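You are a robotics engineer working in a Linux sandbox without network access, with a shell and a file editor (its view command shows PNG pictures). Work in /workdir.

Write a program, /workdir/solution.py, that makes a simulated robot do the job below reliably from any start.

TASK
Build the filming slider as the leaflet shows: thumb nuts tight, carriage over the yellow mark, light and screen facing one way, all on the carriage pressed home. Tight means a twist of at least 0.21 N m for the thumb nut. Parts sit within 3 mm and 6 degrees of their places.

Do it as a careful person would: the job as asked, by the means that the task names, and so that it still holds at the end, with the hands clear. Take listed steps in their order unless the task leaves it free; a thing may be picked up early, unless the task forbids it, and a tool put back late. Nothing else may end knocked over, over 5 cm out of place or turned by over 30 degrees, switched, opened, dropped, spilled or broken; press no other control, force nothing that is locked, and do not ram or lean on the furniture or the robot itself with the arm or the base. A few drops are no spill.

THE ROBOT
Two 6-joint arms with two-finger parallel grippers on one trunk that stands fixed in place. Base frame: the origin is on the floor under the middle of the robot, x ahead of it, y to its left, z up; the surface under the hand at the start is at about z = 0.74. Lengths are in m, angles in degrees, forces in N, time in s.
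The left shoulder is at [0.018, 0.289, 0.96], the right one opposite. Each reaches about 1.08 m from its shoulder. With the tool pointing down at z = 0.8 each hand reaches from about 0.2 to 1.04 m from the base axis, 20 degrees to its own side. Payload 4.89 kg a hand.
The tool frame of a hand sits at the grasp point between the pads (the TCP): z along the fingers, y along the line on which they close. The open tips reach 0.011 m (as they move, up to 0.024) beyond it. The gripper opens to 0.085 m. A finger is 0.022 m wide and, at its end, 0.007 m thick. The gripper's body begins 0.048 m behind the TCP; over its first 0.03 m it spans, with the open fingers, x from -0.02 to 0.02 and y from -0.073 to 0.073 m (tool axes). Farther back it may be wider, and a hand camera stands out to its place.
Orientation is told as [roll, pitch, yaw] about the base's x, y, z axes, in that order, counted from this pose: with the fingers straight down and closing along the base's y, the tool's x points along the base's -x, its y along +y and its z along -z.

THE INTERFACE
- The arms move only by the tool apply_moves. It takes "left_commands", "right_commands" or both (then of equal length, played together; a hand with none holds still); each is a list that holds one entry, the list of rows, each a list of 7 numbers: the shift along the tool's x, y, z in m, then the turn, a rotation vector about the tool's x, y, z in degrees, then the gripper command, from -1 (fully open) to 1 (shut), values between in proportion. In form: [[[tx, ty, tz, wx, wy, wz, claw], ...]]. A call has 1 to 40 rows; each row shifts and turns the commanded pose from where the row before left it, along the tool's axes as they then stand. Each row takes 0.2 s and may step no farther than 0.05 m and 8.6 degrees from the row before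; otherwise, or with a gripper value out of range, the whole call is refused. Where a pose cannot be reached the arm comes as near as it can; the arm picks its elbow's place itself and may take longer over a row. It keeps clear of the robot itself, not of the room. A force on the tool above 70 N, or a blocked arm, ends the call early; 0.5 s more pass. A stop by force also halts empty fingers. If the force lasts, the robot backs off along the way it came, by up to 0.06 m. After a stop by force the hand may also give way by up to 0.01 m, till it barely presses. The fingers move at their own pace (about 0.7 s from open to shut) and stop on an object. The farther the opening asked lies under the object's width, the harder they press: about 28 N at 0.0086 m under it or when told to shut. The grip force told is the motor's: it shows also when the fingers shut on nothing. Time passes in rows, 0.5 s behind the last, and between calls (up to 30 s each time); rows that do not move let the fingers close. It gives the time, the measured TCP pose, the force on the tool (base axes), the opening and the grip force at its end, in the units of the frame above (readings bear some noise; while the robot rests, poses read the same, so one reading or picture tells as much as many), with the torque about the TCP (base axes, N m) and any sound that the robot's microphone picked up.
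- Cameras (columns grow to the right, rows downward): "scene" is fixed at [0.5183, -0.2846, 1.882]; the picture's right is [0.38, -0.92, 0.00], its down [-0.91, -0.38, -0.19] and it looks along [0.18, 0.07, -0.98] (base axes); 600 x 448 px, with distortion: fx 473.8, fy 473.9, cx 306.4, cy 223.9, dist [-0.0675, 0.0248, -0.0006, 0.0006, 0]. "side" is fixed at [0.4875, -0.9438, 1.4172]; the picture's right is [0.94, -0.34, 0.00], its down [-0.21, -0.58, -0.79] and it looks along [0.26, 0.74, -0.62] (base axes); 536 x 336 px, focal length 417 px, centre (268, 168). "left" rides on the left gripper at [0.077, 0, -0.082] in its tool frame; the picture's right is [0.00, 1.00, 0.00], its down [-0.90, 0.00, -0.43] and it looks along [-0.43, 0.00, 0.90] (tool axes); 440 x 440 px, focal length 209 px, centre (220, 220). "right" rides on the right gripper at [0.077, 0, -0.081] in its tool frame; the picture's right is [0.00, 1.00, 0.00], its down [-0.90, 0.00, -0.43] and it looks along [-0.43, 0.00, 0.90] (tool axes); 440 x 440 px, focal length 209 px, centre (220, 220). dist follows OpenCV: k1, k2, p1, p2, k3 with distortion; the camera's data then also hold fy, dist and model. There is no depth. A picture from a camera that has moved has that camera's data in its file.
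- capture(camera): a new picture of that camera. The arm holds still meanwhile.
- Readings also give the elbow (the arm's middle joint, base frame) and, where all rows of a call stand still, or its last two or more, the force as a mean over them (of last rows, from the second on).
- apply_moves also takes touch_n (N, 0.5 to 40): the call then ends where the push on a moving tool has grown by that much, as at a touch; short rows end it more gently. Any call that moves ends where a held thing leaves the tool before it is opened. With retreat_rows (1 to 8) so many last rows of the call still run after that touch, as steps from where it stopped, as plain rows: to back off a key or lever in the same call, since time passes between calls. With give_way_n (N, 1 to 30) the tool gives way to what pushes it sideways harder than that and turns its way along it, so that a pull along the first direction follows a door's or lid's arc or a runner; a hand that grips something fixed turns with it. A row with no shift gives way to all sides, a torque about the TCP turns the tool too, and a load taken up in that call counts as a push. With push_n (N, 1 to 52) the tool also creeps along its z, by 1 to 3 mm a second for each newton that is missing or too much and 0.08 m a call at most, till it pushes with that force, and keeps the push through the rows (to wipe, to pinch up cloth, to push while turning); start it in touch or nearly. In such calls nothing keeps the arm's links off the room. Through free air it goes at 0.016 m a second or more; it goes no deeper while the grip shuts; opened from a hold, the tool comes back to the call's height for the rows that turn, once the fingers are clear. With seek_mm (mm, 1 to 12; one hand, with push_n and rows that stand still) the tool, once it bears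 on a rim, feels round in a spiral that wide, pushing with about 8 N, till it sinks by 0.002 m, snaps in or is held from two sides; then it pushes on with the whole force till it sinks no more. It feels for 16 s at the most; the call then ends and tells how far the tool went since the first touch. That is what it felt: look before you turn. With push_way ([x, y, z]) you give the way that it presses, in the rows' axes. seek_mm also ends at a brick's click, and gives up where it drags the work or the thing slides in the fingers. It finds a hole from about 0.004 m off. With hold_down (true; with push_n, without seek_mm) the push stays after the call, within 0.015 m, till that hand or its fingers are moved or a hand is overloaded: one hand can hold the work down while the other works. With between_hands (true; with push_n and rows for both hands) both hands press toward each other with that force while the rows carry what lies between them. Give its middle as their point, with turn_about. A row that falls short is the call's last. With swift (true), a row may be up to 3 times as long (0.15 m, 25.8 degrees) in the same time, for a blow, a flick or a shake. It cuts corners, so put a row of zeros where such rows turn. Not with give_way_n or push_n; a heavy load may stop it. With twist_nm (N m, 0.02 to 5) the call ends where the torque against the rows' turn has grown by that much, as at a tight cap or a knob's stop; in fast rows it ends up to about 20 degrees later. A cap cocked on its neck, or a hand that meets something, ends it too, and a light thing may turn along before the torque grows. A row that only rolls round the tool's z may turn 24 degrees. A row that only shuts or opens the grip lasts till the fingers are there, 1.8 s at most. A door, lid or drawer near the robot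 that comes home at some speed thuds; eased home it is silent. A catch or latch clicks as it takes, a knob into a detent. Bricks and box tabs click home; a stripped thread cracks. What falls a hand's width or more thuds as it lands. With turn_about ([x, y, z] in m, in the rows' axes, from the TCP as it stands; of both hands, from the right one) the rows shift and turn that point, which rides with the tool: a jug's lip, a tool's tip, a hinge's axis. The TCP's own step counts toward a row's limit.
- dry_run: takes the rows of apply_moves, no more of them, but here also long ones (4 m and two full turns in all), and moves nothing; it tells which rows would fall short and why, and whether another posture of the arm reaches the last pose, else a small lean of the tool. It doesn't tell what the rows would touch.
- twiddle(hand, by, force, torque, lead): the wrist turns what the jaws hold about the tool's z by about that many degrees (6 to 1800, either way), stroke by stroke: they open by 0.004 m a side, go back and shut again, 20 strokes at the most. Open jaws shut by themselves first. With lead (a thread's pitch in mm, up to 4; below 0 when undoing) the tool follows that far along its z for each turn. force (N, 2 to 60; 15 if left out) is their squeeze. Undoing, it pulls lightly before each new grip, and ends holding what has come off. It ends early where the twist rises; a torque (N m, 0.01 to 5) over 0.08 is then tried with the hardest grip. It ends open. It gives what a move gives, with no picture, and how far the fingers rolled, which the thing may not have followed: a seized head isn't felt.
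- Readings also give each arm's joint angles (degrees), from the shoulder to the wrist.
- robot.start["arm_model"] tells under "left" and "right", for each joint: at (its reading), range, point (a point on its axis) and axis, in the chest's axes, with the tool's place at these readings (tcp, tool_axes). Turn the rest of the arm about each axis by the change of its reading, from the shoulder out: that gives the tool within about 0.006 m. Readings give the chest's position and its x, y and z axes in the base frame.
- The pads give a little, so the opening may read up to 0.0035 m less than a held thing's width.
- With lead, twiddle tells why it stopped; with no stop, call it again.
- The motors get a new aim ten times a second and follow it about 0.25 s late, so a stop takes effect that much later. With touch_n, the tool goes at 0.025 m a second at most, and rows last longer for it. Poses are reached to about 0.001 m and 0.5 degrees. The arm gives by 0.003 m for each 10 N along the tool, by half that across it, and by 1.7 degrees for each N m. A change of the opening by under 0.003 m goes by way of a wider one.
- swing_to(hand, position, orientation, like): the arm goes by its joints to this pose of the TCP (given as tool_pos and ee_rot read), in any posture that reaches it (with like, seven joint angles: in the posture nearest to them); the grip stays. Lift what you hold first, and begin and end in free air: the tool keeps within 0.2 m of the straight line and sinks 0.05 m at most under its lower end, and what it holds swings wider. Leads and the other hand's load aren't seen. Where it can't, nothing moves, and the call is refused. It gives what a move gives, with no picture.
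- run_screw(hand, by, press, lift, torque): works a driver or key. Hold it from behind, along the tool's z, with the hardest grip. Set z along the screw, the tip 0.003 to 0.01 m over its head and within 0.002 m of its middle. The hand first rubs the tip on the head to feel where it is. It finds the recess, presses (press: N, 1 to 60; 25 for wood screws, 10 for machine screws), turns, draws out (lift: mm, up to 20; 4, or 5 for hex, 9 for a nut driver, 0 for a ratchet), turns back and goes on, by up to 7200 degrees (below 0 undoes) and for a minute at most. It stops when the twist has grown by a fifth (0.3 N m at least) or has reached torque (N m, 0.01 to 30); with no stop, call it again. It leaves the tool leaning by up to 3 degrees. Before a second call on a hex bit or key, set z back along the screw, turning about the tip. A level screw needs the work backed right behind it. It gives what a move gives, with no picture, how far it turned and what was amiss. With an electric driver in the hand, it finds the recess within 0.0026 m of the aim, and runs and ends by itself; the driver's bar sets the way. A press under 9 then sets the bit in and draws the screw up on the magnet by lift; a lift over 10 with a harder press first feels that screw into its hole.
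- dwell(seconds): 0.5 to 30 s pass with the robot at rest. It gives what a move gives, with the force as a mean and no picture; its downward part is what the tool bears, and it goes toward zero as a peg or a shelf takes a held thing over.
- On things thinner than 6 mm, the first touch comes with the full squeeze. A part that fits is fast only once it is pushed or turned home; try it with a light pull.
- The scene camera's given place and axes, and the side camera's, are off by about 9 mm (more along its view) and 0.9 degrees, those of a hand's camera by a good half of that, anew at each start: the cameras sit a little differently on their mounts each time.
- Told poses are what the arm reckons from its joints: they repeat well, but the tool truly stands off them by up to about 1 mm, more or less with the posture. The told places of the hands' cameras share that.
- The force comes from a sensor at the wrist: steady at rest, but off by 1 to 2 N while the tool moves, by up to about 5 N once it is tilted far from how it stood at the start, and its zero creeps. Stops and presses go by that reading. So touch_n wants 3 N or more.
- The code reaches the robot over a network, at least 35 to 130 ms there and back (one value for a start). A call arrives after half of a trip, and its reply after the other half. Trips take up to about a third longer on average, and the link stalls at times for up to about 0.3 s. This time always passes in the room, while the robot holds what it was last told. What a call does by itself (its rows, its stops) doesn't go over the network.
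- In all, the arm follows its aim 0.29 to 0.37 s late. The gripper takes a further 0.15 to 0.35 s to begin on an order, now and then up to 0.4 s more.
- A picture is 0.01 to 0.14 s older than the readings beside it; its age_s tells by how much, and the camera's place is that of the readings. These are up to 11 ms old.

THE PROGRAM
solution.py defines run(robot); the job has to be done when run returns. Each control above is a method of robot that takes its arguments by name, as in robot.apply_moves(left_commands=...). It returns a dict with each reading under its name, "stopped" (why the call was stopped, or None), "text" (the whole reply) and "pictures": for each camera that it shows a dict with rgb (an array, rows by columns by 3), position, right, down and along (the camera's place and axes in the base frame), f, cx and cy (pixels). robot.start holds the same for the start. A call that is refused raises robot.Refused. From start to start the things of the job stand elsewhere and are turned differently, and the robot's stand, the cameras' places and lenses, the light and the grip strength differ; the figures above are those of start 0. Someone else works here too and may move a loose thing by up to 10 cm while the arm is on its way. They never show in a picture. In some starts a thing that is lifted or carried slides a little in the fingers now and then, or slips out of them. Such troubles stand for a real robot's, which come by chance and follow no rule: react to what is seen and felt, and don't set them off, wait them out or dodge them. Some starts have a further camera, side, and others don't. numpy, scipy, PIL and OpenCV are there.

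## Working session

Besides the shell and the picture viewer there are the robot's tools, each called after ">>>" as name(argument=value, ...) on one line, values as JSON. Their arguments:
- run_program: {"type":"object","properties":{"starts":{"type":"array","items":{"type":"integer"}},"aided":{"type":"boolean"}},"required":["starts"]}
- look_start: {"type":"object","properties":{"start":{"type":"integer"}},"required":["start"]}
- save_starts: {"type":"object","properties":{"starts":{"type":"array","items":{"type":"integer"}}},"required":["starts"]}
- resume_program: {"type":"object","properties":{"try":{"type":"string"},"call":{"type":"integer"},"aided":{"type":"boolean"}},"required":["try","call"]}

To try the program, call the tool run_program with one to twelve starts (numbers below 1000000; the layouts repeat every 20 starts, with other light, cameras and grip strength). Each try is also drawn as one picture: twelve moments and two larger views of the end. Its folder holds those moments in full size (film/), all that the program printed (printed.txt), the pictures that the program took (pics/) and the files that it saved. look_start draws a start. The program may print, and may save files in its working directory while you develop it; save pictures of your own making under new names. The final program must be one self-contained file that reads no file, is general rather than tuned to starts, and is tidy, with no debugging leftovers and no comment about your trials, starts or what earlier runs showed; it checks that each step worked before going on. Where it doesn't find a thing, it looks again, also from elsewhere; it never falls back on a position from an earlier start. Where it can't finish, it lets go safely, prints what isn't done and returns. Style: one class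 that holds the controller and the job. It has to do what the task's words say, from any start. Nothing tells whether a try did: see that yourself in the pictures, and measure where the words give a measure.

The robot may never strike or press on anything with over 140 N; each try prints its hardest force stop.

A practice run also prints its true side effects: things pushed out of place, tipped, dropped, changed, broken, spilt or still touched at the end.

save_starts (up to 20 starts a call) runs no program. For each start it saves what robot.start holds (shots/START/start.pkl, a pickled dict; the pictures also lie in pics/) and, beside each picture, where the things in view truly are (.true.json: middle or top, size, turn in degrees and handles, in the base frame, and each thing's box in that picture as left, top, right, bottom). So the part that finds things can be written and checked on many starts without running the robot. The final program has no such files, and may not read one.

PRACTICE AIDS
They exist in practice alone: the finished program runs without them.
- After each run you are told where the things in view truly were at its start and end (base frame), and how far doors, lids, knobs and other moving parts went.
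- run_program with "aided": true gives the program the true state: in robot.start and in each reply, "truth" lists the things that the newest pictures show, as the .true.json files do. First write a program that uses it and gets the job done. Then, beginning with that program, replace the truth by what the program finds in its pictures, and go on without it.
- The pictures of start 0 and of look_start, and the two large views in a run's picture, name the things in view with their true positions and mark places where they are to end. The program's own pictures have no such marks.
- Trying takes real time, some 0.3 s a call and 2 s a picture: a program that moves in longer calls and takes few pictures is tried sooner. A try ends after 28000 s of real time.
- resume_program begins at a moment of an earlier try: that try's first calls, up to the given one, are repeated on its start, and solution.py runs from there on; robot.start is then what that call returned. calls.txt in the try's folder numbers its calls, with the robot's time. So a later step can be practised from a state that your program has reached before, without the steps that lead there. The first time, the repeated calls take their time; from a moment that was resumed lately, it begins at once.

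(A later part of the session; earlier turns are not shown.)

```bash
cd /workdir && cat src/c_vision.py
```

```text
# ----------------------------------------------------------------------------------- pictures

def ramp(value, zero, one):
    return np.clip((value - zero) / (one - zero), 0, 1)


def project(view, points):
    """Pixels and depths of points in the base frame."""
    q = carry(inv(view.camera), points)
    depth = np.maximum(q[..., 2:], 0.005)
    return view.centre + view.f * q[..., :2] / depth, q[..., 2]


def on_plane(view, pixels, height):
    """Where the rays through pixels meet a level plane."""
    pixels = np.asarray(pixels, float)
    ray = np.concatenate([(pixels - view.centre) / view.f, np.ones_like(pixels[..., :1])], -1) @ view.camera[:3, :3].T
    return view.camera[:3, 3] + ray * (height - view.camera[2, 3]) / np.minimum(ray[..., 2:], -1e-3)


def silhouette(view, shape, T, size=None, origin=(0, 0)):
    """The mask of a shape in a view, or in a window of it."""
    mask = np.zeros(view.rgb.shape[:2] if size is None else size, np.uint8)
    for hull in shape.hulls:
        pixels, depth = project(view, carry(T, hull))
        if depth.min() > 0.005:
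            corners = cv2.convexHull(np.round((pixels - origin) * 8).astype(np.int32))
            cv2.fillConvexPoly(mask, corners, 255, cv2.LINE_8, 3)
    return mask > 0


def grow(mask, pixels):
    return cv2.dilate(mask.astype(np.uint8), cv2.getStructuringElement(cv2.MORPH_ELLIPSE, (2 * pixels + 1,) * 2)) > 0


def edge_channels(rgb):
    """Brightness and two colour differences, in which edges are sought."""
    level = 60 * (rgb.astype(np.float32) / 90) ** 1.5
    red, green, blue = cv2.split(level)
    return cv2.merge([(red + green + blue) / 3, 0.7 * (red - blue), 0.7 * (green - (red + blue) / 2)])


def tints(rgb):
    """Red against green, green against blue and the brightness, all as logarithms."""
    red, green, blue = cv2.split(np.log(cv2.GaussianBlur(rgb.astype(np.float32), (0, 0), 0.6) + 8))
    return np.dstack([red - green, green - blue, green])


def table_tint(tint, mask):
    """The tint of the table: the commonest warm colour among the masked pixels."""
    pixels = tint[mask][::3]
    warm = pixels[(pixels[:, 1] > 0.12) & (pixels[:, 1] < 0.55) & (np.abs(pixels[:, 0] - 0.15) < 0.3)]
    if len(warm) < 300:
        return None
    middle = np.median(warm, 0)
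    for spread in (0.08, 0.05, 0.03):
        near = warm[norm((warm - middle) * (1, 1, 0.15), axis=1) < spread]
        middle = near.mean(0) if len(near) else middle
    return middle


def colour_maps(tint):
    """How surely each pixel has each colour, from its tint against the table's."""
    red, yellow, bright = np.moveaxis(tint, 2, 0)
    blue = ramp(red, -0.25, -0.5) * ramp(yellow, -0.2, -0.4)
    grey = ramp(red + yellow, -0.08, -0.26)
    dark = ramp(bright, -0.5, -0.9) * ramp(red, 0.12, 0.04)
    return {"blue": blue,
            "red": ramp(red, 0.25, 0.65) * ramp(yellow, 0.45, 0.25),
            "orange": ramp(red, 0.12, 0.28) * ramp(yellow, 0.25, 0.5),
            "yellow": ramp(red, 0.25, 0.15) * ramp(yellow, 0.15, 0.4),
            "plain": np.maximum(grey, dark) * (1 - blue),
            "pale": ramp(bright, -0.6, -0.3),
            "paper": ramp(red + yellow, -0.1, -0.22) * ramp(bright, 0.0, 0.2) * (1 - blue)}


def visible_edges(view, thing, things):
    """The thing's edge points that the view shows: in the base frame, as pixels, and their normals."""
    eye = view.camera[:3, 3]
    local_eye = carry(inv(thing.pose), eye)
    points, tangents = edges_from(thing.shape, local_eye)
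    seen = ~hides(thing.shape, points, local_eye)
    points, tangents = carry(thing.pose, points[seen]), tangents[seen] @ thing.pose[:3, :3].T
    pixels, depth = project(view, points)
    along = project(view, points + 1e-4 * tangents)[0] - pixels
    length = norm(along, axis=1)
    seen = ((depth > 0.02) & (pixels > 4).all(1) & (pixels < np.array(view.rgb.shape[1::-1]) - 5).all(1)
            & (length * depth > 0.25e-4 * view.f))
    blockers = [] if thing.shape is FINGER_EDGES else [(view.gripper, view.tool, 0.0008)]
    blockers += [(other.shape, other.pose, -0.0002) for other in things if other is not thing]
    for shape, T, margin in blockers:
        ray, middle = points[seen] - eye, carry(T, shape.middle) - eye
        if (norm(np.cross(ray, middle), axis=1) < shape.radius * norm(ray, axis=1)).any():
            seen[seen] = ~hides(shape, carry(inv(T), points[seen]), carry(inv(T), eye), margin)
    along = along[seen] / length[seen, None]
    return points[seen], pixels[seen], np.c_[-along[:, 1], along[:, 0]]


def nearest_edges(view, pixels, normals, reach):
    """How far along each normal the picture has an edge, and how surely."""
    steps = np.arange(-reach - 1, reach + 1.01, 0.5)
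    profile = 0
    for aside in (-1, 0, 1):
        at = (pixels + aside * normals[:, ::-1] * (-1, 1))[:, None] + steps[:, None] * normals[:, None]
        profile = profile + cv2.remap(view.channels, at.astype(np.float32), None, cv2.INTER_CUBIC,
                                      borderMode=cv2.BORDER_REPLICATE) / 3
    slope, steps = norm(profile[:, 2:] - profile[:, :-2], axis=2), steps[1:-1]
    peak = (slope[:, 1:-1] >= slope[:, 2:]) & (slope[:, 1:-1] > slope[:, :-2])
    merit = peak * np.minimum(slope[:, 1:-1], 25) * np.exp(-0.5 * (steps[1:-1] / (0.6 * reach)) ** 2)
    best, rows = merit.argmax(1) + 1, np.arange(len(pixels))
    before, top, after = slope[rows, best - 1], slope[rows, best], slope[rows, best + 1]
    offset = steps[best] + 0.5 * np.clip(0.5 * (before - after) / np.minimum(before - 2 * top + after, -1e-6), -1, 1)
    return offset, ramp(top, 2, 12) * (merit.max(1) > 0)


def edge_terms(view, thing, things, reach):
    """For each visible edge point: its place, pixels gained per metre moved, pixels to go, and its weight."""
    points, pixels, normals = visible_edges(view, thing, things)
    offset, sure = nearest_edges(view, pixels, normals, reach) if len(points) else np.zeros((2, 0))
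    q = carry(inv(view.camera), points)
    pull = view.f / q[:, 2:] * np.c_[normals, -(normals * q[:, :2]).sum(1) / q[:, 2]]
    weight = sure / (1 + (offset / (0.3 * reach)) ** 2) ** 2 / 1.2 ** 2
    return points, pull @ view.camera[:3, :3].T, offset, weight


def leverage(frame, points, pull):
    """Pixels gained by each shift and turn along a frame's axes."""
    local = pull @ frame[:3, :3]
    return np.c_[local, np.cross(carry(inv(frame), points), local)]


def best_step(terms, sigma, total):
    """The weighted least-squares step for (jacobian, offset, weight) terms, held back by the expected errors."""
    jacobian, offset, weight = (np.concatenate(column) for column in zip(*terms))
    jacobian = jacobian * sigma
    normal = jacobian.T @ (jacobian * weight[:, None]) + np.eye(len(sigma))
    return sigma * np.linalg.solve(normal, jacobian.T @ (weight * offset) - total / sigma)


def fit(views, things, others, shift, turn, frame=None, reaches=(5, 4, 3, 2, 2)):
    """Moves things as one till their edges lie on those of the views; the others may hide them.

    shift and turn are the expected errors, in millimetres and degrees, along the frame's axes.
    """
    frame = pose(*things[0].pose[:3, 3]) if frame is None else frame
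    sigma = np.maximum(np.r_[np.broadcast_to(shift, 3) * MM, np.broadcast_to(turn, 3) * DEG], 1e-8)
    total = np.zeros(6)
    for reach in reaches:
        terms = [edge_terms(view, thing, others, reach) for view in views for thing in things]
        step = best_step([(leverage(frame, *term[:2]), *term[2:]) for term in terms], sigma, total)
        total += step
        motion = frame @ twist(step) @ inv(frame)
        frame = motion @ frame
        for thing in things:
            thing.pose = motion @ thing.pose


def rough_mount(views):
    """A camera's shift from its told place, judged by the fingertips, which stand still in its pictures."""
    view = views[0]
    picture = cv2.GaussianBlur(np.median([each.channels[..., 0] for each in views], 0), (0, 0), 1.2)
    strength = np.sqrt(np.hypot(*np.gradient(picture)))
    shifts = MM * np.mgrid[-16:17, -16:17, -26:27:2].reshape(3, -1).T
    q = carry(inv(view.told) @ view.tool, FINGER_EDGES.points) - shifts[:, None]
    pixels = np.clip(np.round(view.centre + view.f * q[..., :2] / q[..., 2:]), 0, min(picture.shape) - 1).astype(int)
    return pose(*shifts[strength[pixels[..., 1], pixels[..., 0]].sum(1).argmax()])


def fit_mounts(views, bed, mounts, reaches):
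    """Fits the cameras' places on the hands and the bed's pose to the edges of the bed and the open fingers."""
    sigma = np.r_[np.tile([0.005] * 3 + [0.7 * DEG] * 3, 2), 0.008, 0.008, 0.002, 1e-8, 1e-8, 2 * DEG]
    for reach in reaches:
        terms = []
        for view in views:
            for thing in (bed, Record(shape=FINGER_EDGES, pose=view.tool)):
                points, pull, offset, weight = edge_terms(view, thing, [], reach)
                jacobian = np.zeros((len(points), 3, 6))
                jacobian[:, HANDS.index(view.hand)] = -leverage(view.camera, points, pull)
                jacobian[:, 2] = leverage(bed.pose, points, pull) * (thing is bed)
                terms.append((jacobian.reshape(-1, 18), offset, weight))
        steps = [twist(step) for step in best_step(terms, sigma, np.zeros(18)).reshape(3, 6)]
        bed.pose = bed.pose @ steps[2]
        for hand, step in zip(HANDS, steps):
            mounts[hand] = mounts[hand] @ step
        for view in views:
            view.camera = view.told @ mounts[view.hand]


def edge_match(view, thing, things):
    """The share of the thing's visible edge points that lie on an edge of the picture, and their count."""
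    points, pixels, normals = visible_edges(view, thing, things)
    if len(points) < 4:
        return 0.0, len(points)
    offset, sure = nearest_edges(view, pixels, normals, 2)
    return float(np.mean(ramp(sure, 0, 0.5) * ramp(np.abs(offset), 1.3, 0.6))), len(points)


def agreement(views, thing, things):
    """The share of the thing's edge points in all the views that lie on an edge."""
    shares, counts = np.transpose([edge_match(view, thing, things) for view in views])
    return shares @ counts / (counts.sum() + 5)


def best_fit(views, thing, things, kicks, shift, turn, frame=None, reaches=(5, 4, 3, 2, 2)):
    """Fits a thing from its pose and from poses kicked along the frame's axes; keeps the best and gives its agreement."""
    frame = pose(*carry(thing.pose, thing.shape.middle), yaw_of(thing.pose)) if frame is None else frame
    start, best = thing.pose, (-1.0, thing.pose)
    for kick in [np.zeros(6), *kicks]:
        thing.pose = frame @ twist(kick) @ inv(frame) @ start
        fit(views, [thing], things, shift, turn, frame, reaches)
        score = agreement(views, thing, things)
        if score > best[0] + 0.01:
            best = (score, thing.pose)
        if score > 0.9:
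            break
    thing.pose = best[1]
    return best[0]


def traced(view, thing, things):
    """A shape that consists of the thing's edges just where the view shows them."""
    points, pixels, normals = visible_edges(view, thing, things)
    offset, sure = nearest_edges(view, pixels, normals, 3)
    across = view.camera[:3, :2]
    points = points + (normals * (offset * project(view, points)[1] / view.f)[:, None]) @ across.T
    shape = Record(**{**vars(thing.shape), "boxes": [], "rods": []})
    shape.points = carry(inv(thing.pose), points[sure > 0.5])
    shape.tangents = (normals[sure > 0.5, ::-1] * (1, -1)) @ across.T @ thing.pose[:3, :3]
    return shape


def colour_of(view, thing):
    if thing.name == "bed":
        return np.maximum(view.colours["plain"], view.colours["yellow"])
    return view.colours[thing.colour]


def colour_match(view, thing, things=()):
    """How well the thing's colour fills its silhouette and ends there, and the share of it in view."""
    mask = silhouette(view, thing.shape, thing.pose)
    pixels = project(view, carry(thing.pose, thing.shape.corners))[0]
    if mask.sum() < 20:
        return 0.0, 0.0
    usable, taken = view.open.copy(), np.zeros_like(mask)
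    for other in things:
        if other is not thing and norm(other.pose[:3, 3] - thing.pose[:3, 3]) < 0.4:
            covered = grow(silhouette(view, other.shape, other.pose), 1)
            taken |= covered
            probes = carry(inv(other.pose) @ thing.pose, thing.shape.probes)
            if hides(other.shape, probes, carry(inv(other.pose), view.camera[:3, 3]), -0.0015).mean() > 0.12:
                usable &= ~covered
    framed = np.prod(np.ptp(np.clip(pixels, 0, mask.shape[::-1]), axis=0) / np.ptp(pixels, axis=0))
    inner, outer = mask & usable, grow(mask, 2 + int(0.1 * mask.sum() ** 0.5)) & ~mask & usable
    if inner.sum() < 20 or outer.sum() < 10:
        return 0.0, 0.0
    colour = colour_of(view, thing)
    contrast = colour[inner].mean() - (colour * (1 - 0.55 * taken))[outer].mean()
    return float(contrast), float(framed * inner.sum() / mask.sum())


def best_match(view, thing, colour, seed, yaws, slack, rest):
    """The best pose near a seed point among some yaws, found by sliding the silhouette over a colour map."""
    best = (-1.0, None)
    for yaw in yaws:
        T = pose(yaw=yaw) @ rest
        T = shifted(T, *(seed[:2] - carry(T, thing.shape.middle)[:2]))
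        pixels, depth = project(view, carry(T, thing.shape.corners))
        if depth.min() < 0.02 or np.ptp(pixels, axis=0).max() > 900:
            continue
        origin = np.floor(pixels.min(0)).astype(int) - 8
        size = np.ceil(pixels.max(0)).astype(int) + 8 - origin
        mask = silhouette(view, thing.shape, T, tuple(size[::-1]), origin)
        ring = grow(mask, min(2 + int(0.1 * mask.sum() ** 0.5), 7)) & ~mask
        template = (mask / mask.sum() - ring / ring.sum()).astype(np.float32)
        window = cv2.warpAffine(colour, np.float32([[1, 0, slack - origin[0]], [0, 1, slack - origin[1]]]),
                                tuple(int(n) for n in size + 2 * slack), flags=cv2.INTER_NEAREST)
        _, score, _, at = cv2.minMaxLoc(cv2.matchTemplate(window, template, cv2.TM_CCORR))
        if score > best[0]:
            middle = carry(T, thing.shape.middle)
            moved = on_plane(view, project(view, middle)[0] + at - slack, middle[2])
            best = (score, shifted(T, *(moved - middle)))
    return best


def candidates(view, thing, rest, ignore=()):
    """Poses at which the view may show the thing, lying as rest tells; ignore lists known things."""
    usable = view.open.copy()
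    for other in ignore:
        usable &= ~grow(silhouette(view, other.shape, other.pose), 2)
    colour = colour_of(view, thing)
    signed = ((colour - 0.5) * usable).astype(np.float32)
    height = carry(rest, thing.shape.middle)[2]
    extent = np.sort(thing.shape.high - thing.shape.low)
    blobs = cv2.morphologyEx(((colour > 0.5) & usable).astype(np.uint8), cv2.MORPH_CLOSE, np.ones((3, 3), np.uint8))
    _, _, stats, centres = cv2.connectedComponentsWithStats(blobs)
    period = thing.period if tilt_of(rest) < 1 else 360
    turn = np.clip(0.3 / thing.shape.radius, 3, 15)
    found = []
    for (_, _, width, tall, area), centre in zip(stats[1:], centres[1:]):
        seed = on_plane(view, centre, height)
        scale = view.f / max(project(view, seed)[1], 0.01)
        if scale < 250 or not 0.2 * extent[2] * extent[0] < area / scale ** 2 < 3 * extent[2] * extent[1] + 0.04:
            continue
        slack = int(max(6, (max(width, tall) - 0.6 * extent[2] * scale) / 2))
        score, T = best_match(view, thing, signed, seed, np.arange(0, period or 1, 2 * turn), slack, rest)
        if score > 0.25:
            first = yaw_of(T @ inv(rest))
            yaws = first + turn * np.array([-1, -0.5, 0, 0.5, 1]) if period else [0]
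            score, T = best_match(view, thing, signed, carry(T, thing.shape.middle), yaws, 6, rest)
            if score > 0.4:
                found.append((score, T))
    return found


def stray_edges(view, things):
    """For each of 8 directions, how far each pixel is from an edge that the known things do not account for."""
    smooth = cv2.GaussianBlur(view.channels, (0, 0), 0.7)
    dx, dy = (cv2.Sobel(smooth, cv2.CV_16S, *order, scale=4) for order in ((1, 0), (0, 1)))
    known = np.zeros(view.open.shape, np.uint8)
    for thing in things:
        _, pixels, normals = visible_edges(view, thing, things)
        along = 4 * normals[:, ::-1] * (-1, 1)
        cv2.polylines(known, np.int32(np.round(np.stack([pixels - along, pixels + along], 1))), False, 1, 3)
        if thing.name == "leaflet":
            known |= silhouette(view, thing.shape, thing.pose)
    edges = (cv2.Canny(dx, dy, 40, 70, L2gradient=True) > 0) & view.open & (known == 0)
    dx, dy = np.float32(dx), np.float32(dy)
    direction = np.arctan2(-2 * (dx * dy).sum(2), (dy ** 2 - dx ** 2).sum(2)) / 2 / DEG
    return np.array([cv2.distanceTransform(np.uint8(~edges | (np.abs(wrap(direction - 22.5 * k, 180)) > 20)),
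                                           cv2.DIST_L2, 3) for k in range(8)])


@lru_cache(maxsize=None)
def aspects(name):
    """A kind's edge points and their tangents as seen from many sides, and points inside it; from its middle."""
    shape, chance = KINDS[name].shape, np.random.default_rng(0)
    sides = chance.normal(size=(400, 3))
    sides /= norm(sides, axis=1)[:, None]
    edges = []
    for side in sides:
        points, tangents = edges_from(shape, shape.middle + 0.3 * side)
        seen = np.flatnonzero(~hides(shape, points, shape.middle + 0.3 * side) & (np.abs(tangents @ side) < 0.95))
        seen = seen[np.linspace(0, len(seen) - 1, 48).astype(int)]
        edges.append(np.r_[points[seen], points[seen] + MM * tangents[seen]] - shape.middle)
    within = chance.uniform(shape.low, shape.high, (400, 3))
    return sides, np.array(edges), within[inside(shape, within, -MM)][:24] - shape.middle


def likeness(views, thing, turns, middles, blur):
    """For many poses at once, how well the thing's edges and colour meet those that are left over in the views."""
    sides, edges, within = aspects(thing.name)
    total = weight = 0
    for view in views:
        nearest = ((view.camera[:3, 3] - middles)[:, None] @ turns @ sides.T)[:, 0].argmax(1)
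        local = np.concatenate([edges[nearest], np.broadcast_to(within, (len(turns), *within.shape))], 1)
        pixels = project(view, local @ turns.transpose(0, 2, 1) + middles[:, None])[0]
        along = pixels[:, 48:96] - pixels[:, :48]
        direction = np.round(np.arctan2(along[..., 1], along[..., 0]) / (22.5 * DEG)).astype(int) % 8
        column, row = np.moveaxis(np.round(np.clip(pixels, 0, len(view.open) - 1)).astype(int), 2, 0)
        seen = view.open[row, column] & (np.minimum(row, column) > 0) & (np.maximum(row, column) < len(view.open) - 1)
        near = seen[:, :48] / (1 + (view.stray[direction, row[:, :48], column[:, :48]] / blur) ** 2)
        colour = (colour_of(view, thing)[row, column] * seen)[:, 96:].sum(1) / (seen[:, 96:].sum(1) + 1)
        total, weight = total + near.mean(1) * (0.15 + colour), weight + seen[:, :48].mean(1)
    return total / (weight + 1)


def ground(things, table):
    """A function that gives the height of the table, or of the low things on it, under points."""
    def cells(points):
        return np.clip((points[..., :2] + (0, 1)) / 0.002, 0, 999).astype(np.int32)

    level = np.full((1000, 1000), table)
    hulls = [carry(thing.pose, hull) for thing in things if thing.name not in ("leaflet", "prop")
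             for hull in thing.shape.hulls]
    for hull in sorted(hulls, key=lambda hull: hull[:, 2].max()):
        if hull[:, 2].min() < table + 0.06:
            cv2.fillConvexPoly(level, cv2.convexHull(cells(hull)), hull[:, 2].max())
    return lambda points: level[tuple(np.moveaxis(cells(points), -1, 0)[::-1])]


def fallen_poses(views, thing, things, table, spot):
    """Poses in which the thing may have come to rest near a spot, by a random search that keeps the likeliest."""
    chance, under = np.random.default_rng(), ground(things, table)
    probes = thing.shape.probes[chance.integers(len(thing.shape.probes), size=60)] - thing.shape.middle
    for view in views:
        view.stray = stray_edges(view, things)

    def likeliest(turns, middles, blur, count):
        points = probes @ turns.as_matrix().transpose(0, 2, 1) + middles[:, None]
        middles[:, 2] += (under(points) - points[..., 2]).max(1)
        order = np.argsort(-likeness(views, thing, turns.as_matrix(), middles, blur))[:count]
        return turns[order], middles[order]

    poses = []
    for face in FACES.repeat(3, 0):
        count = 12000
        tilts = chance.normal(0, 0.25, (count, 3)) * (1, 1, 0) * (chance.random((count, 1)) < 0.5)
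        turns = (Rotation.from_rotvec(np.outer(chance.uniform(0, 2 * np.pi, count), (0, 0, 1)))
                 * Rotation.from_rotvec(tilts) * Rotation.from_rotvec(face * DEG))
        turns, middles = likeliest(turns, spot + chance.normal(0, 0.05, (count, 3)), 6, 60)
        for blur in (5, 5, 4, 4, 3, 3, 2, 2):
            parents = np.arange(1500) % len(middles)
            step = chance.normal(0, blur * MM, (1500, 6)) * chance.random((1500, 1))
            turns, middles = likeliest(Rotation.from_rotvec(step[:, 3:] * 1.5 / thing.shape.radius) * turns[parents],
                                       middles[parents] + step[:, :3], blur, 10 * blur)
        poses.append(twist(np.r_[middles[0], turns[0].as_rotvec()]) @ pose(*-thing.shape.middle))
    return poses


def new_thing(name, T=None):
    k = KINDS[name]
    return Record(name=name, shape=k.shape, colour=k.colour, period=k.period, pose=T, support=None, place=None,
                  tight=False)


def sits_at(thing, goal):
    """Whether a thing is within 2.5 mm and 5 degrees of a pose, or of one that looks the same."""
    error = inv(goal) @ thing.pose
    turn = abs(wrap(yaw_of(error), thing.period)) if thing.period else 0
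    return norm(error[:3, 3]) < 0.0025 and max(tilt_of(error), turn) < 5


def leaflet_pose(views, bed):
    """Where the leaflet leans behind the bed: its border is paper, and what lies round it is not."""
    border = np.vstack([np.linspace((-200, 0), (200, 0), 15)] + [np.linspace((213 * s, 10), (213 * s, 130), 7)
                                                                  for s in SIDES])
    inward = np.array([(0, 7)] * 15 + [(-7 * s, 0) for s in SIDES for _ in range(7)])
    points = carry(LEAFLET_SLOPE, MM * np.c_[np.vstack([border + inward, border - inward]), np.zeros(2 * len(border))])
    shifts = MM * np.mgrid[-240:241:8, 100:361:7, 0:1].reshape(3, -1).T
    best = (-np.inf, None)
    for yaw in range(-20, 21, 2):
        score = 0
        for view in views:
            paper = np.where(view.open, view.colours["paper"], np.nan).astype(np.float32)
            pixels = project(view, carry(bed.pose, carry(pose(yaw=yaw), points) + shifts[:, None]))[0]
            seen = cv2.remap(paper, pixels.astype(np.float32), None, cv2.INTER_NEAREST, borderValue=np.nan)
            score = score + np.nansum(seen[:, :len(border)] - seen[:, len(border):], 1)
        best = max(best, (score.max(), bed.pose @ pose(*shifts[score.argmax()], yaw)), key=itemgetter(0))
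    return best


def facing(views, thing, things):
    """Above 0 if the views show the thing's pale face where its pose has it, below 0 if on the other side."""
    low, high = thing.shape.boxes[-1]
    vote = 0.0
    for view in views:
        eye = view.camera[:3, 3]
        side = np.sign(carry(inv(thing.pose), eye)[1])
        points = carry(thing.pose, [[x * high[0], side * high[1], low[2] + z * (high[2] - low[2])]
                                    for x in np.linspace(-0.5, 0.5, 5) for z in (0.45, 0.6, 0.75)])
        sight = eye - points.mean(0)
        square = abs(sight @ thing.pose[:3, 1]) / norm(sight)
        pixels = np.round(project(view, points)[0]).astype(int)
        seen = (pixels >= 0).all(1) & (pixels < view.open.shape[::-1]).all(1)
        for other in things:
            if other is not thing:
                seen &= ~hides(other.shape, carry(inv(other.pose), points), carry(inv(other.pose), eye))
        column, row = pixels[seen].T
        pale = (2 * view.colours["pale"][row, column] - 1) * view.open[row, column]
        vote += ramp(square, 0.2, 0.5) * side * PALE_SIDE[thing.name] * pale.sum() / len(points)
    return vote
```

```bash
cd /workdir && cat src/d_class.py
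```

```text
# ------------------------------------------------------------------------------------ the job

SIDE = {"left": 1, "right": -1}
FULL_OPENING = 0.085
GAP = 0.011
KIT = ("rail", "rail", "cradle", "phone", "carriage", "bar", "saddle", "saddle", "clamp", "clamp", "riser",
       "windscreen", "light", "microphone", "nut", "nut")
# The leaflet's steps: the part, what it goes on, where on that, and how far it slides on; in millimetres.
STEPS = (("saddle", "bed", (155, 0, 12.2), 48), ("saddle", "bed", (-155, 0, 12.2), 48),
         ("rail", "bed", (0, 28, 24.2), 10), ("rail", "bed", (0, -28, 24.2), 10),
         ("clamp", "bed", (-155, 0, 35), 25.3), ("clamp", "bed", (155, 0, 35), 25.3),
         ("nut", "bed", (-155, 0, 47), 13.3), ("nut", "bed", (155, 0, 47), 13.3),
         ("carriage", "bed", (0, 0, 30.6), 8.6), ("riser", "carriage", (0, 0, 17.9), 11.2),
         ("cradle", "riser", (0, 0, 24.1), 11.4), ("phone", "cradle", (0, 0, 19), 82.5),
         ("bar", "cradle", (0, 0, 92), 9.5), ("light", "bar", (-35, 0, 11), 11.2),
         ("microphone", "bar", (35, 0, 11), 12), ("windscreen", "microphone", (0, 0, 26), 29))
LATCHING = ("riser", "cradle", "bar", "light", "microphone", "windscreen")
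ATTEMPTS = 6


class SliderBuilder:
    """Drives the two arms and builds the slider."""

    def __init__(self, robot):
        self.robot = robot
        self.state = dict(robot.start)
        self.sounds = []
        self.trim = {hand: np.zeros(3) for hand in HANDS}
        self.arms = {hand: self.measure_arm(robot.start, hand) for hand in HANDS}
        self.claw = {hand: -1.0 for hand in HANDS}
        self.mounts = {hand: np.eye(4) for hand in HANDS}
        self.tint = {hand: None for hand in HANDS}
        self.held = {hand: None for hand in HANDS}
        self.table = 0.74
        self.area = None
        self.things = []
        self.lost = [new_thing(name) for name in KIT]
        self.bed = new_thing("bed")
        self.built = [self.bed]

    # ---- readings and plain moves

    def act(self, control, **arguments):
        """Uses one of the robot's controls and keeps its readings."""
        reply = getattr(self.robot, control)(**arguments)
        self.state.update(reply)
        self.sounds += str(reply.get("heard", "")).replace(",", " ").split()
        self.follow()
        return reply

    def follow(self):
        """Lets held things follow their hands, and notices when one has left the fingers."""
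        for hand, held in self.held.items():
            if held:
                held.thing.pose = self.tool(hand) @ held.seat
                if self.opening(hand) < held.width - 0.003 or "left the tool" in (self.state["stopped"] or ""):
                    self.held[hand] = None
                    self.forget(held.thing)
                    raise RuntimeError("the %s slipped out of the fingers" % held.thing.name)

    def forget(self, thing):
        """Marks a thing as one that has to be found again."""
        self.things = [other for other in self.things if other is not thing]
        self.lost.append(thing)

    def tool(self, hand):
        T = np.eye(4)
        T[:3, :3] = Rotation.from_euler("xyz", self.state[hand + "_ee_rot"], degrees=True).as_matrix() * (-1, 1, -1)
        T[:3, 3] = self.state[hand + "_tool_pos"] + self.trim[hand]
        return T

    def opening(self, hand):
        return float(np.clip(self.state[hand + "_grip_width"], 0, FULL_OPENING))

    def rows(self, hand, poses, step):
        """Rows that lead from the present pose through the given ones."""
        rows, here = [], self.tool(hand)
        for goal in poses:
            turn = untwist(inv(here) @ goal)[3:]
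            shift = goal[:3, 3] - here[:3, 3]
            count = int(max(1, np.ceil(norm(shift) / step), np.ceil(norm(turn) / (8.5 * DEG))))
            for k in range(count):
                axes = here[:3, :3] @ twist(np.r_[0, 0, 0, turn * k / count])[:3, :3]
                rows.append([*map(float, np.r_[shift @ axes, turn / DEG] / count), self.claw[hand]])
            here = goal
        return rows

    def still(self, hand, count):
        return [[0.0] * 6 + [self.claw[hand]]] * count

    def play(self, hand, rows, **options):
        """Runs rows and tells why they were stopped, if they were."""
        for first in range(0, len(rows), 40):
            if self.act("apply_moves", **{hand + "_commands": [rows[first:first + 40]]}, **options)["stopped"]:
                break
        return self.state["stopped"]

    def move(self, hand, *poses, step=0.03, rest=0, **options):
        return self.play(hand, self.rows(hand, poses, step) + self.still(hand, rest), **options)

    def set_opening(self, hand, opening):
        self.claw[hand] = float(np.clip(1 - 2 * opening / FULL_OPENING, -1, 1))

    def grip(self, hand, opening):
        """Brings the fingers to an opening, or as far as they get."""
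        self.set_opening(hand, opening)
        self.play(hand, self.still(hand, 2))

    # ---- reach and room

    @staticmethod
    def measure_arm(start, hand):
        """The shoulder's place and the links' lengths, from the arm's model."""
        model = start["arm_model"][hand]
        base, _, _, elbow, wrist, hinge, flange = np.array(model["point"])
        across = np.array(model["axis"][1])
        centre = flange + np.dot(hinge - flange, model["axis"][6]) * np.array(model["axis"][6])

        def length(link):
            return norm(link - across * (link @ across))

        return Record(shoulder=base + start["chest position"], upper=length(elbow - base), fore=length(wrist - elbow),
                      offset=abs((hinge - base) @ across), wrist=norm(centre - hinge),
                      hand=norm(centre - model["tcp"]))

    def posture(self, hand, T):
        """For a tool pose: the reach left, the last joint's angle, and points along wrist and forearm."""
        arm = self.arms[hand]
        centre = T[:3, 3] - arm.hand * T[:3, 2]
        out = centre - arm.shoulder
        heading = np.arctan2(out[1], out[0]) + SIDE[hand] * np.arcsin(min(arm.offset / norm(out[:2]), 1))
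        across = np.array([-np.sin(heading), np.cos(heading), 0])
        ahead = np.cross(T[:3, 2], across)
        ahead /= norm(ahead)
        hinge = centre - arm.wrist * ahead
        wrist = hinge + SIDE[hand] * arm.offset * across
        span = norm(wrist - arm.shoulder)
        along = (wrist - arm.shoulder) / span
        part = (span ** 2 + arm.upper ** 2 - arm.fore ** 2) / (2 * span)
        elbow = arm.shoulder + part * along + np.sqrt(max(arm.upper ** 2 - part ** 2, 0)) * np.cross(along, across)
        roll = np.arccos(np.clip(-T[:3, 0] @ ahead, -1, 1)) / DEG
        links = np.vstack([np.linspace(centre, hinge, 3), np.linspace(hinge, wrist, 3), np.linspace(wrist, elbow, 7)])
        return Record(spare=arm.upper + arm.fore - span, roll=roll, links=links, heading=heading / DEG)

    def reaches(self, hand, T, spare=0.008):
        posture = self.posture(hand, T)
        return posture.spare > spare and posture.roll < 155

    def drawn_in(self, hand, T):
        """T, brought toward the shoulder till the arm reaches it."""
        inward = (self.arms[hand].shoulder - T[:3, 3])[:2]
        for _ in range(80):
            if self.posture(hand, T).spare > 0.008:
                break
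            T = shifted(T, *(0.005 * inward / norm(inward)))
        return T

    def clear(self, hand, T, opening, margin, skip=(), load=None):
        """Whether hand, wrist and load keep the margin from all known things but those to skip."""
        links = self.posture(hand, T).links
        bodies = [(gripper_shape(2 * int(np.ceil(opening / 0.002))), T, 0), (HAND_BODY, T, 0.005)]
        if load:
            bodies.append((load.thing.shape, T @ load.seat, 0))
        if any(heights(shape, at).min() < self.table + min(margin, 0.01) - 0.0002 for shape, at, _ in bodies):
            return False
        for thing in self.things:
            if any(thing is other for other in skip) or (load and thing is load.thing):
                continue
            room = margin + (0.008 if thing.name in ("leaflet", "prop") else 0)
            if any(touching(shape, at, thing.shape, thing.pose, room + more) for shape, at, more in bodies):
                return False
            local = carry(inv(thing.pose), links)[:, None]
            if norm(local - np.clip(local, *thing.shape.bounds), axis=2).min() < 0.068 + room:
                return False
        return True

    def crossing(self, hand, start, goal):
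        """Poses between two, turning the wrist the way that its joint allows."""
        ends = []
        for T in (start, goal):
            yaw, *slant = hand_angles(T)
            heading = self.posture(hand, T).heading
            ends.append(np.r_[T[:3, 3], heading + wrap(yaw - heading), slant])
        change = ends[1] - ends[0]
        count = int(np.ceil(max(norm(change[:3]) / 0.02, norm(change[3:]) / 4.1, 0.1)))
        return [hand_pose(q[:3], *q[3:]) for q in np.linspace(*ends, count + 1)]

    def route(self, hand, goal):
        """Three clear legs to the goal: up, across and down."""
        start, load = self.tool(hand), self.held[hand]
        opening = max(self.opening(hand), FULL_OPENING * (1 - self.claw[hand]) / 2)
        lowest = max(start[2, 3], goal[2, 3])
        for margin in (0.022, 0.008):
            for height in lowest + np.arange(0, 0.32, 0.02):
                up, over = (self.drawn_in(hand, shifted(T, z=height - T[2, 3])) for T in (start, goal))
                legs = [self.crossing(hand, *ends) for ends in ((start, up), (up, over), (over, goal))]
                if all(self.clear(hand, T, opening, room, load=load)
                       for leg, room in zip((legs[1], legs[0][2:], legs[2][:-1]), (margin, 0, 0)) for T in leg):
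                    return legs
        raise RuntimeError("no clear way for the %s hand" % hand)

    def travel(self, hand, goal):
        """Takes a hand through free air to a pose, with the other one out of its way."""
        other = HANDS[hand == "left"]
        if norm(self.tool(other)[:3, 3] - self.home(other)[:3, 3]) > 0.03:
            self.fly(other, self.home(other))
        self.fly(hand, goal)

    def home(self, hand):
        return hand_pose([0.42, 0.66 * SIDE[hand], self.table + 0.3])

    def fly(self, hand, goal):
        poses = []
        for leg in self.route(hand, goal):
            if norm(untwist(inv(leg[0]) @ leg[-1])) > 0.002:
                poses += leg[2:-1:2] + [leg[-1]] * 2
        stop = self.move(hand, *poses, goal, step=0.045)
        if stop:
            raise RuntimeError("the %s arm was stopped on its way: %s" % (hand, stop))
        error = untwist(inv(self.tool(hand)) @ goal)
        if norm(error[:3]) > 0.01 or norm(error[3:]) > 3 * DEG:
            raise RuntimeError("the %s arm did not get there" % hand)

    # ---- looking

    def look(self, hand):
        """A picture from a hand's camera, with all that is needed to measure in it."""
        picture = self.act("capture", camera=hand)["pictures"][hand]
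        told = np.eye(4)
        told[:3, :3] = Rotation.from_matrix(np.array([picture[k] for k in ("right", "down", "along")]).T).as_matrix()
        told[:3, 3] = picture["position"]
        self.trim[hand] = self.trim[hand] + told[:3, 3] - carry(self.tool(hand), CAMERA_AT)
        self.follow()
        rgb = np.asarray(picture["rgb"])
        view = Record(hand=hand, told=told, camera=told @ self.mounts[hand], rgb=rgb, channels=edge_channels(rgb),
                      f=picture["f"], centre=np.array([picture["cx"], picture["cy"]]) - 0.5,
                      tool=self.tool(hand), gripper=gripper_shape(round(self.opening(hand) / MM)))
        view.open = ~grow(silhouette(view, view.gripper, view.tool), 6)
        tint = tints(rgb)
        table = table_tint(tint, view.open)
        if table is not None:
            self.tint[hand] = table
        if self.tint[hand] is None:
            raise RuntimeError("the %s camera does not show the table" % hand)
        view.colours = colour_maps(tint - self.tint[hand])
        return view

    def viewpoint(self, hand, target, distance, yaw, lean=0):
        """A pose that the hand can take to see a point from about that distance and side."""
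        for further in (0, 0.04, 0.08, 0.14):
            for turn, more in ((0, 0), (0, 12), (0, 24), (0.5, 12), (0.5, 24), (1, 24), (1, 36), (1, 48)):
                heading = self.posture(hand, hand_pose(target)).heading
                T = hand_pose([0, 0, 0], yaw + turn * wrap(heading - yaw), lean + more)
                T = shifted(T, *(target - carry(T, CAMERA_AT + (distance + further) * SIGHT)))
                if self.reaches(hand, T) and self.clear(hand, T, FULL_OPENING, 0.022):
                    return T
        raise RuntimeError("the %s hand cannot look there" % hand)

    def look_at(self, hand, target, distance, yaw, lean=0):
        self.set_opening(hand, FULL_OPENING)
        self.travel(hand, self.viewpoint(hand, np.asarray(target), distance, yaw, lean))
        return self.look(hand)

    def rating(self, views, thing):
        """How well the views that show the thing's place bear it out."""
        total = weight = 0
        for view in views:
            colour, share = colour_match(view, thing, self.things)
            if share > 0.4:
                total += share * max(colour, 0) * edge_match(view, thing, self.things)[0]
                weight += share
        return total / (weight + 0.3)

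    def settle(self, views, thing, kick=0.0):
        """Fits a thing that lies on a level surface, also from poses that far off."""
        turn = kick / thing.shape.radius
        kicks = [s * np.array([x, y, 0, 0, 0, z]) for s in SIDES if kick
                 for x, y, z in ((kick, 0, 0), (0, kick, 0), (0, 0, turn), (0, kick / 2, turn), (0, kick / 2, -turn))]
        turns = thing.period or 10 < tilt_of(thing.pose) < 170
        return best_fit(views, thing, self.things, kicks, (5, 5, 0), (0, 0, 6 if turns else 0))

    def rests(self, thing, faces):
        """Poses in which the thing lies on the table, over the origin, after each of some turns."""
        poses = [twist(np.r_[0, 0, 0, DEG * face]) @ pose(*-thing.shape.middle) for face in faces]
        return [levelled(thing.shape, T, self.table) for T in poses]

    def recognise(self, views, thing, rests=()):
        """Looks for a thing anywhere in the views, standing or in one of the rests; puts it at its best pose
        and gives its rating."""
        rests = [pose(z=self.table + HOLDER_HEIGHT * (thing.name in HOLDERS)), *rests]
        others = [other for other in self.things if other is not thing]
        found = [pair for view in views for rest in rests for pair in candidates(view, thing, rest, others)]
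        best, tried = (0.0, thing.pose), []
        for _, T in sorted(found, key=itemgetter(0), reverse=True):
            apart = [untwist(inv(earlier) @ T) for earlier in tried]
            if len(tried) > 6 + len(rests) or any(norm(d[:3]) + thing.shape.radius * norm(d[3:]) < 0.004 for d in apart):
                continue
            tried.append(T)
            for flip in (0, 180) if thing.period == 360 else (0,):
                middle = pose(*carry(T, thing.shape.middle))
                thing.pose = middle @ pose(yaw=flip) @ inv(middle) @ T
                self.settle(views, thing)
                best = max(best, (self.rating(views, thing), thing.pose), key=itemgetter(0))
        thing.pose = best[1]
        if not best[0]:
            return 0.0
        self.settle(views, thing, 0.005)
        return self.rating(views, thing)

    def locate(self, views, thing, guesses, last):
        """Fits a thing in any pose from each of the guesses; puts it at the best pose and gives its rating.

        Of poses that look alike, the one turned least from the last known pose is taken.
        """
        def tried(T, free=True):
            thing.pose = T
            best_fit(views, thing, self.things, [], 4, 5) if free else self.settle(views, thing)
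            merit = self.rating(views, thing) - 0.01 * norm(untwist(inv(last) @ thing.pose)[3:]) + 0.03 * (not free)
            if thing.name in PALE_SIDE:
                merit += 0.06 * np.clip(facing(views, thing, self.things), -1, 1)
            return merit, thing.pose

        _, T = max(map(tried, guesses), key=itemgetter(0))
        merit, T = max((tried(turned(thing.shape, T, flip)) for flip in 180 * np.eye(4, 3)), key=itemgetter(0))
        if thing.name == "rail":
            T = turned(thing.shape, T, (-np.arctan2(T[2, 1], T[2, 2]) / DEG, 0, 0))
        levels = self.table + HOLDER_HEIGHT * np.arange(1 + (thing.name in HOLDERS))
        squared = [tried(levelled(thing.shape, T, level), free=False) for level in levels]
        _, thing.pose = max([(merit, T), *squared], key=itemgetter(0))
        return self.rating(views, thing)
```

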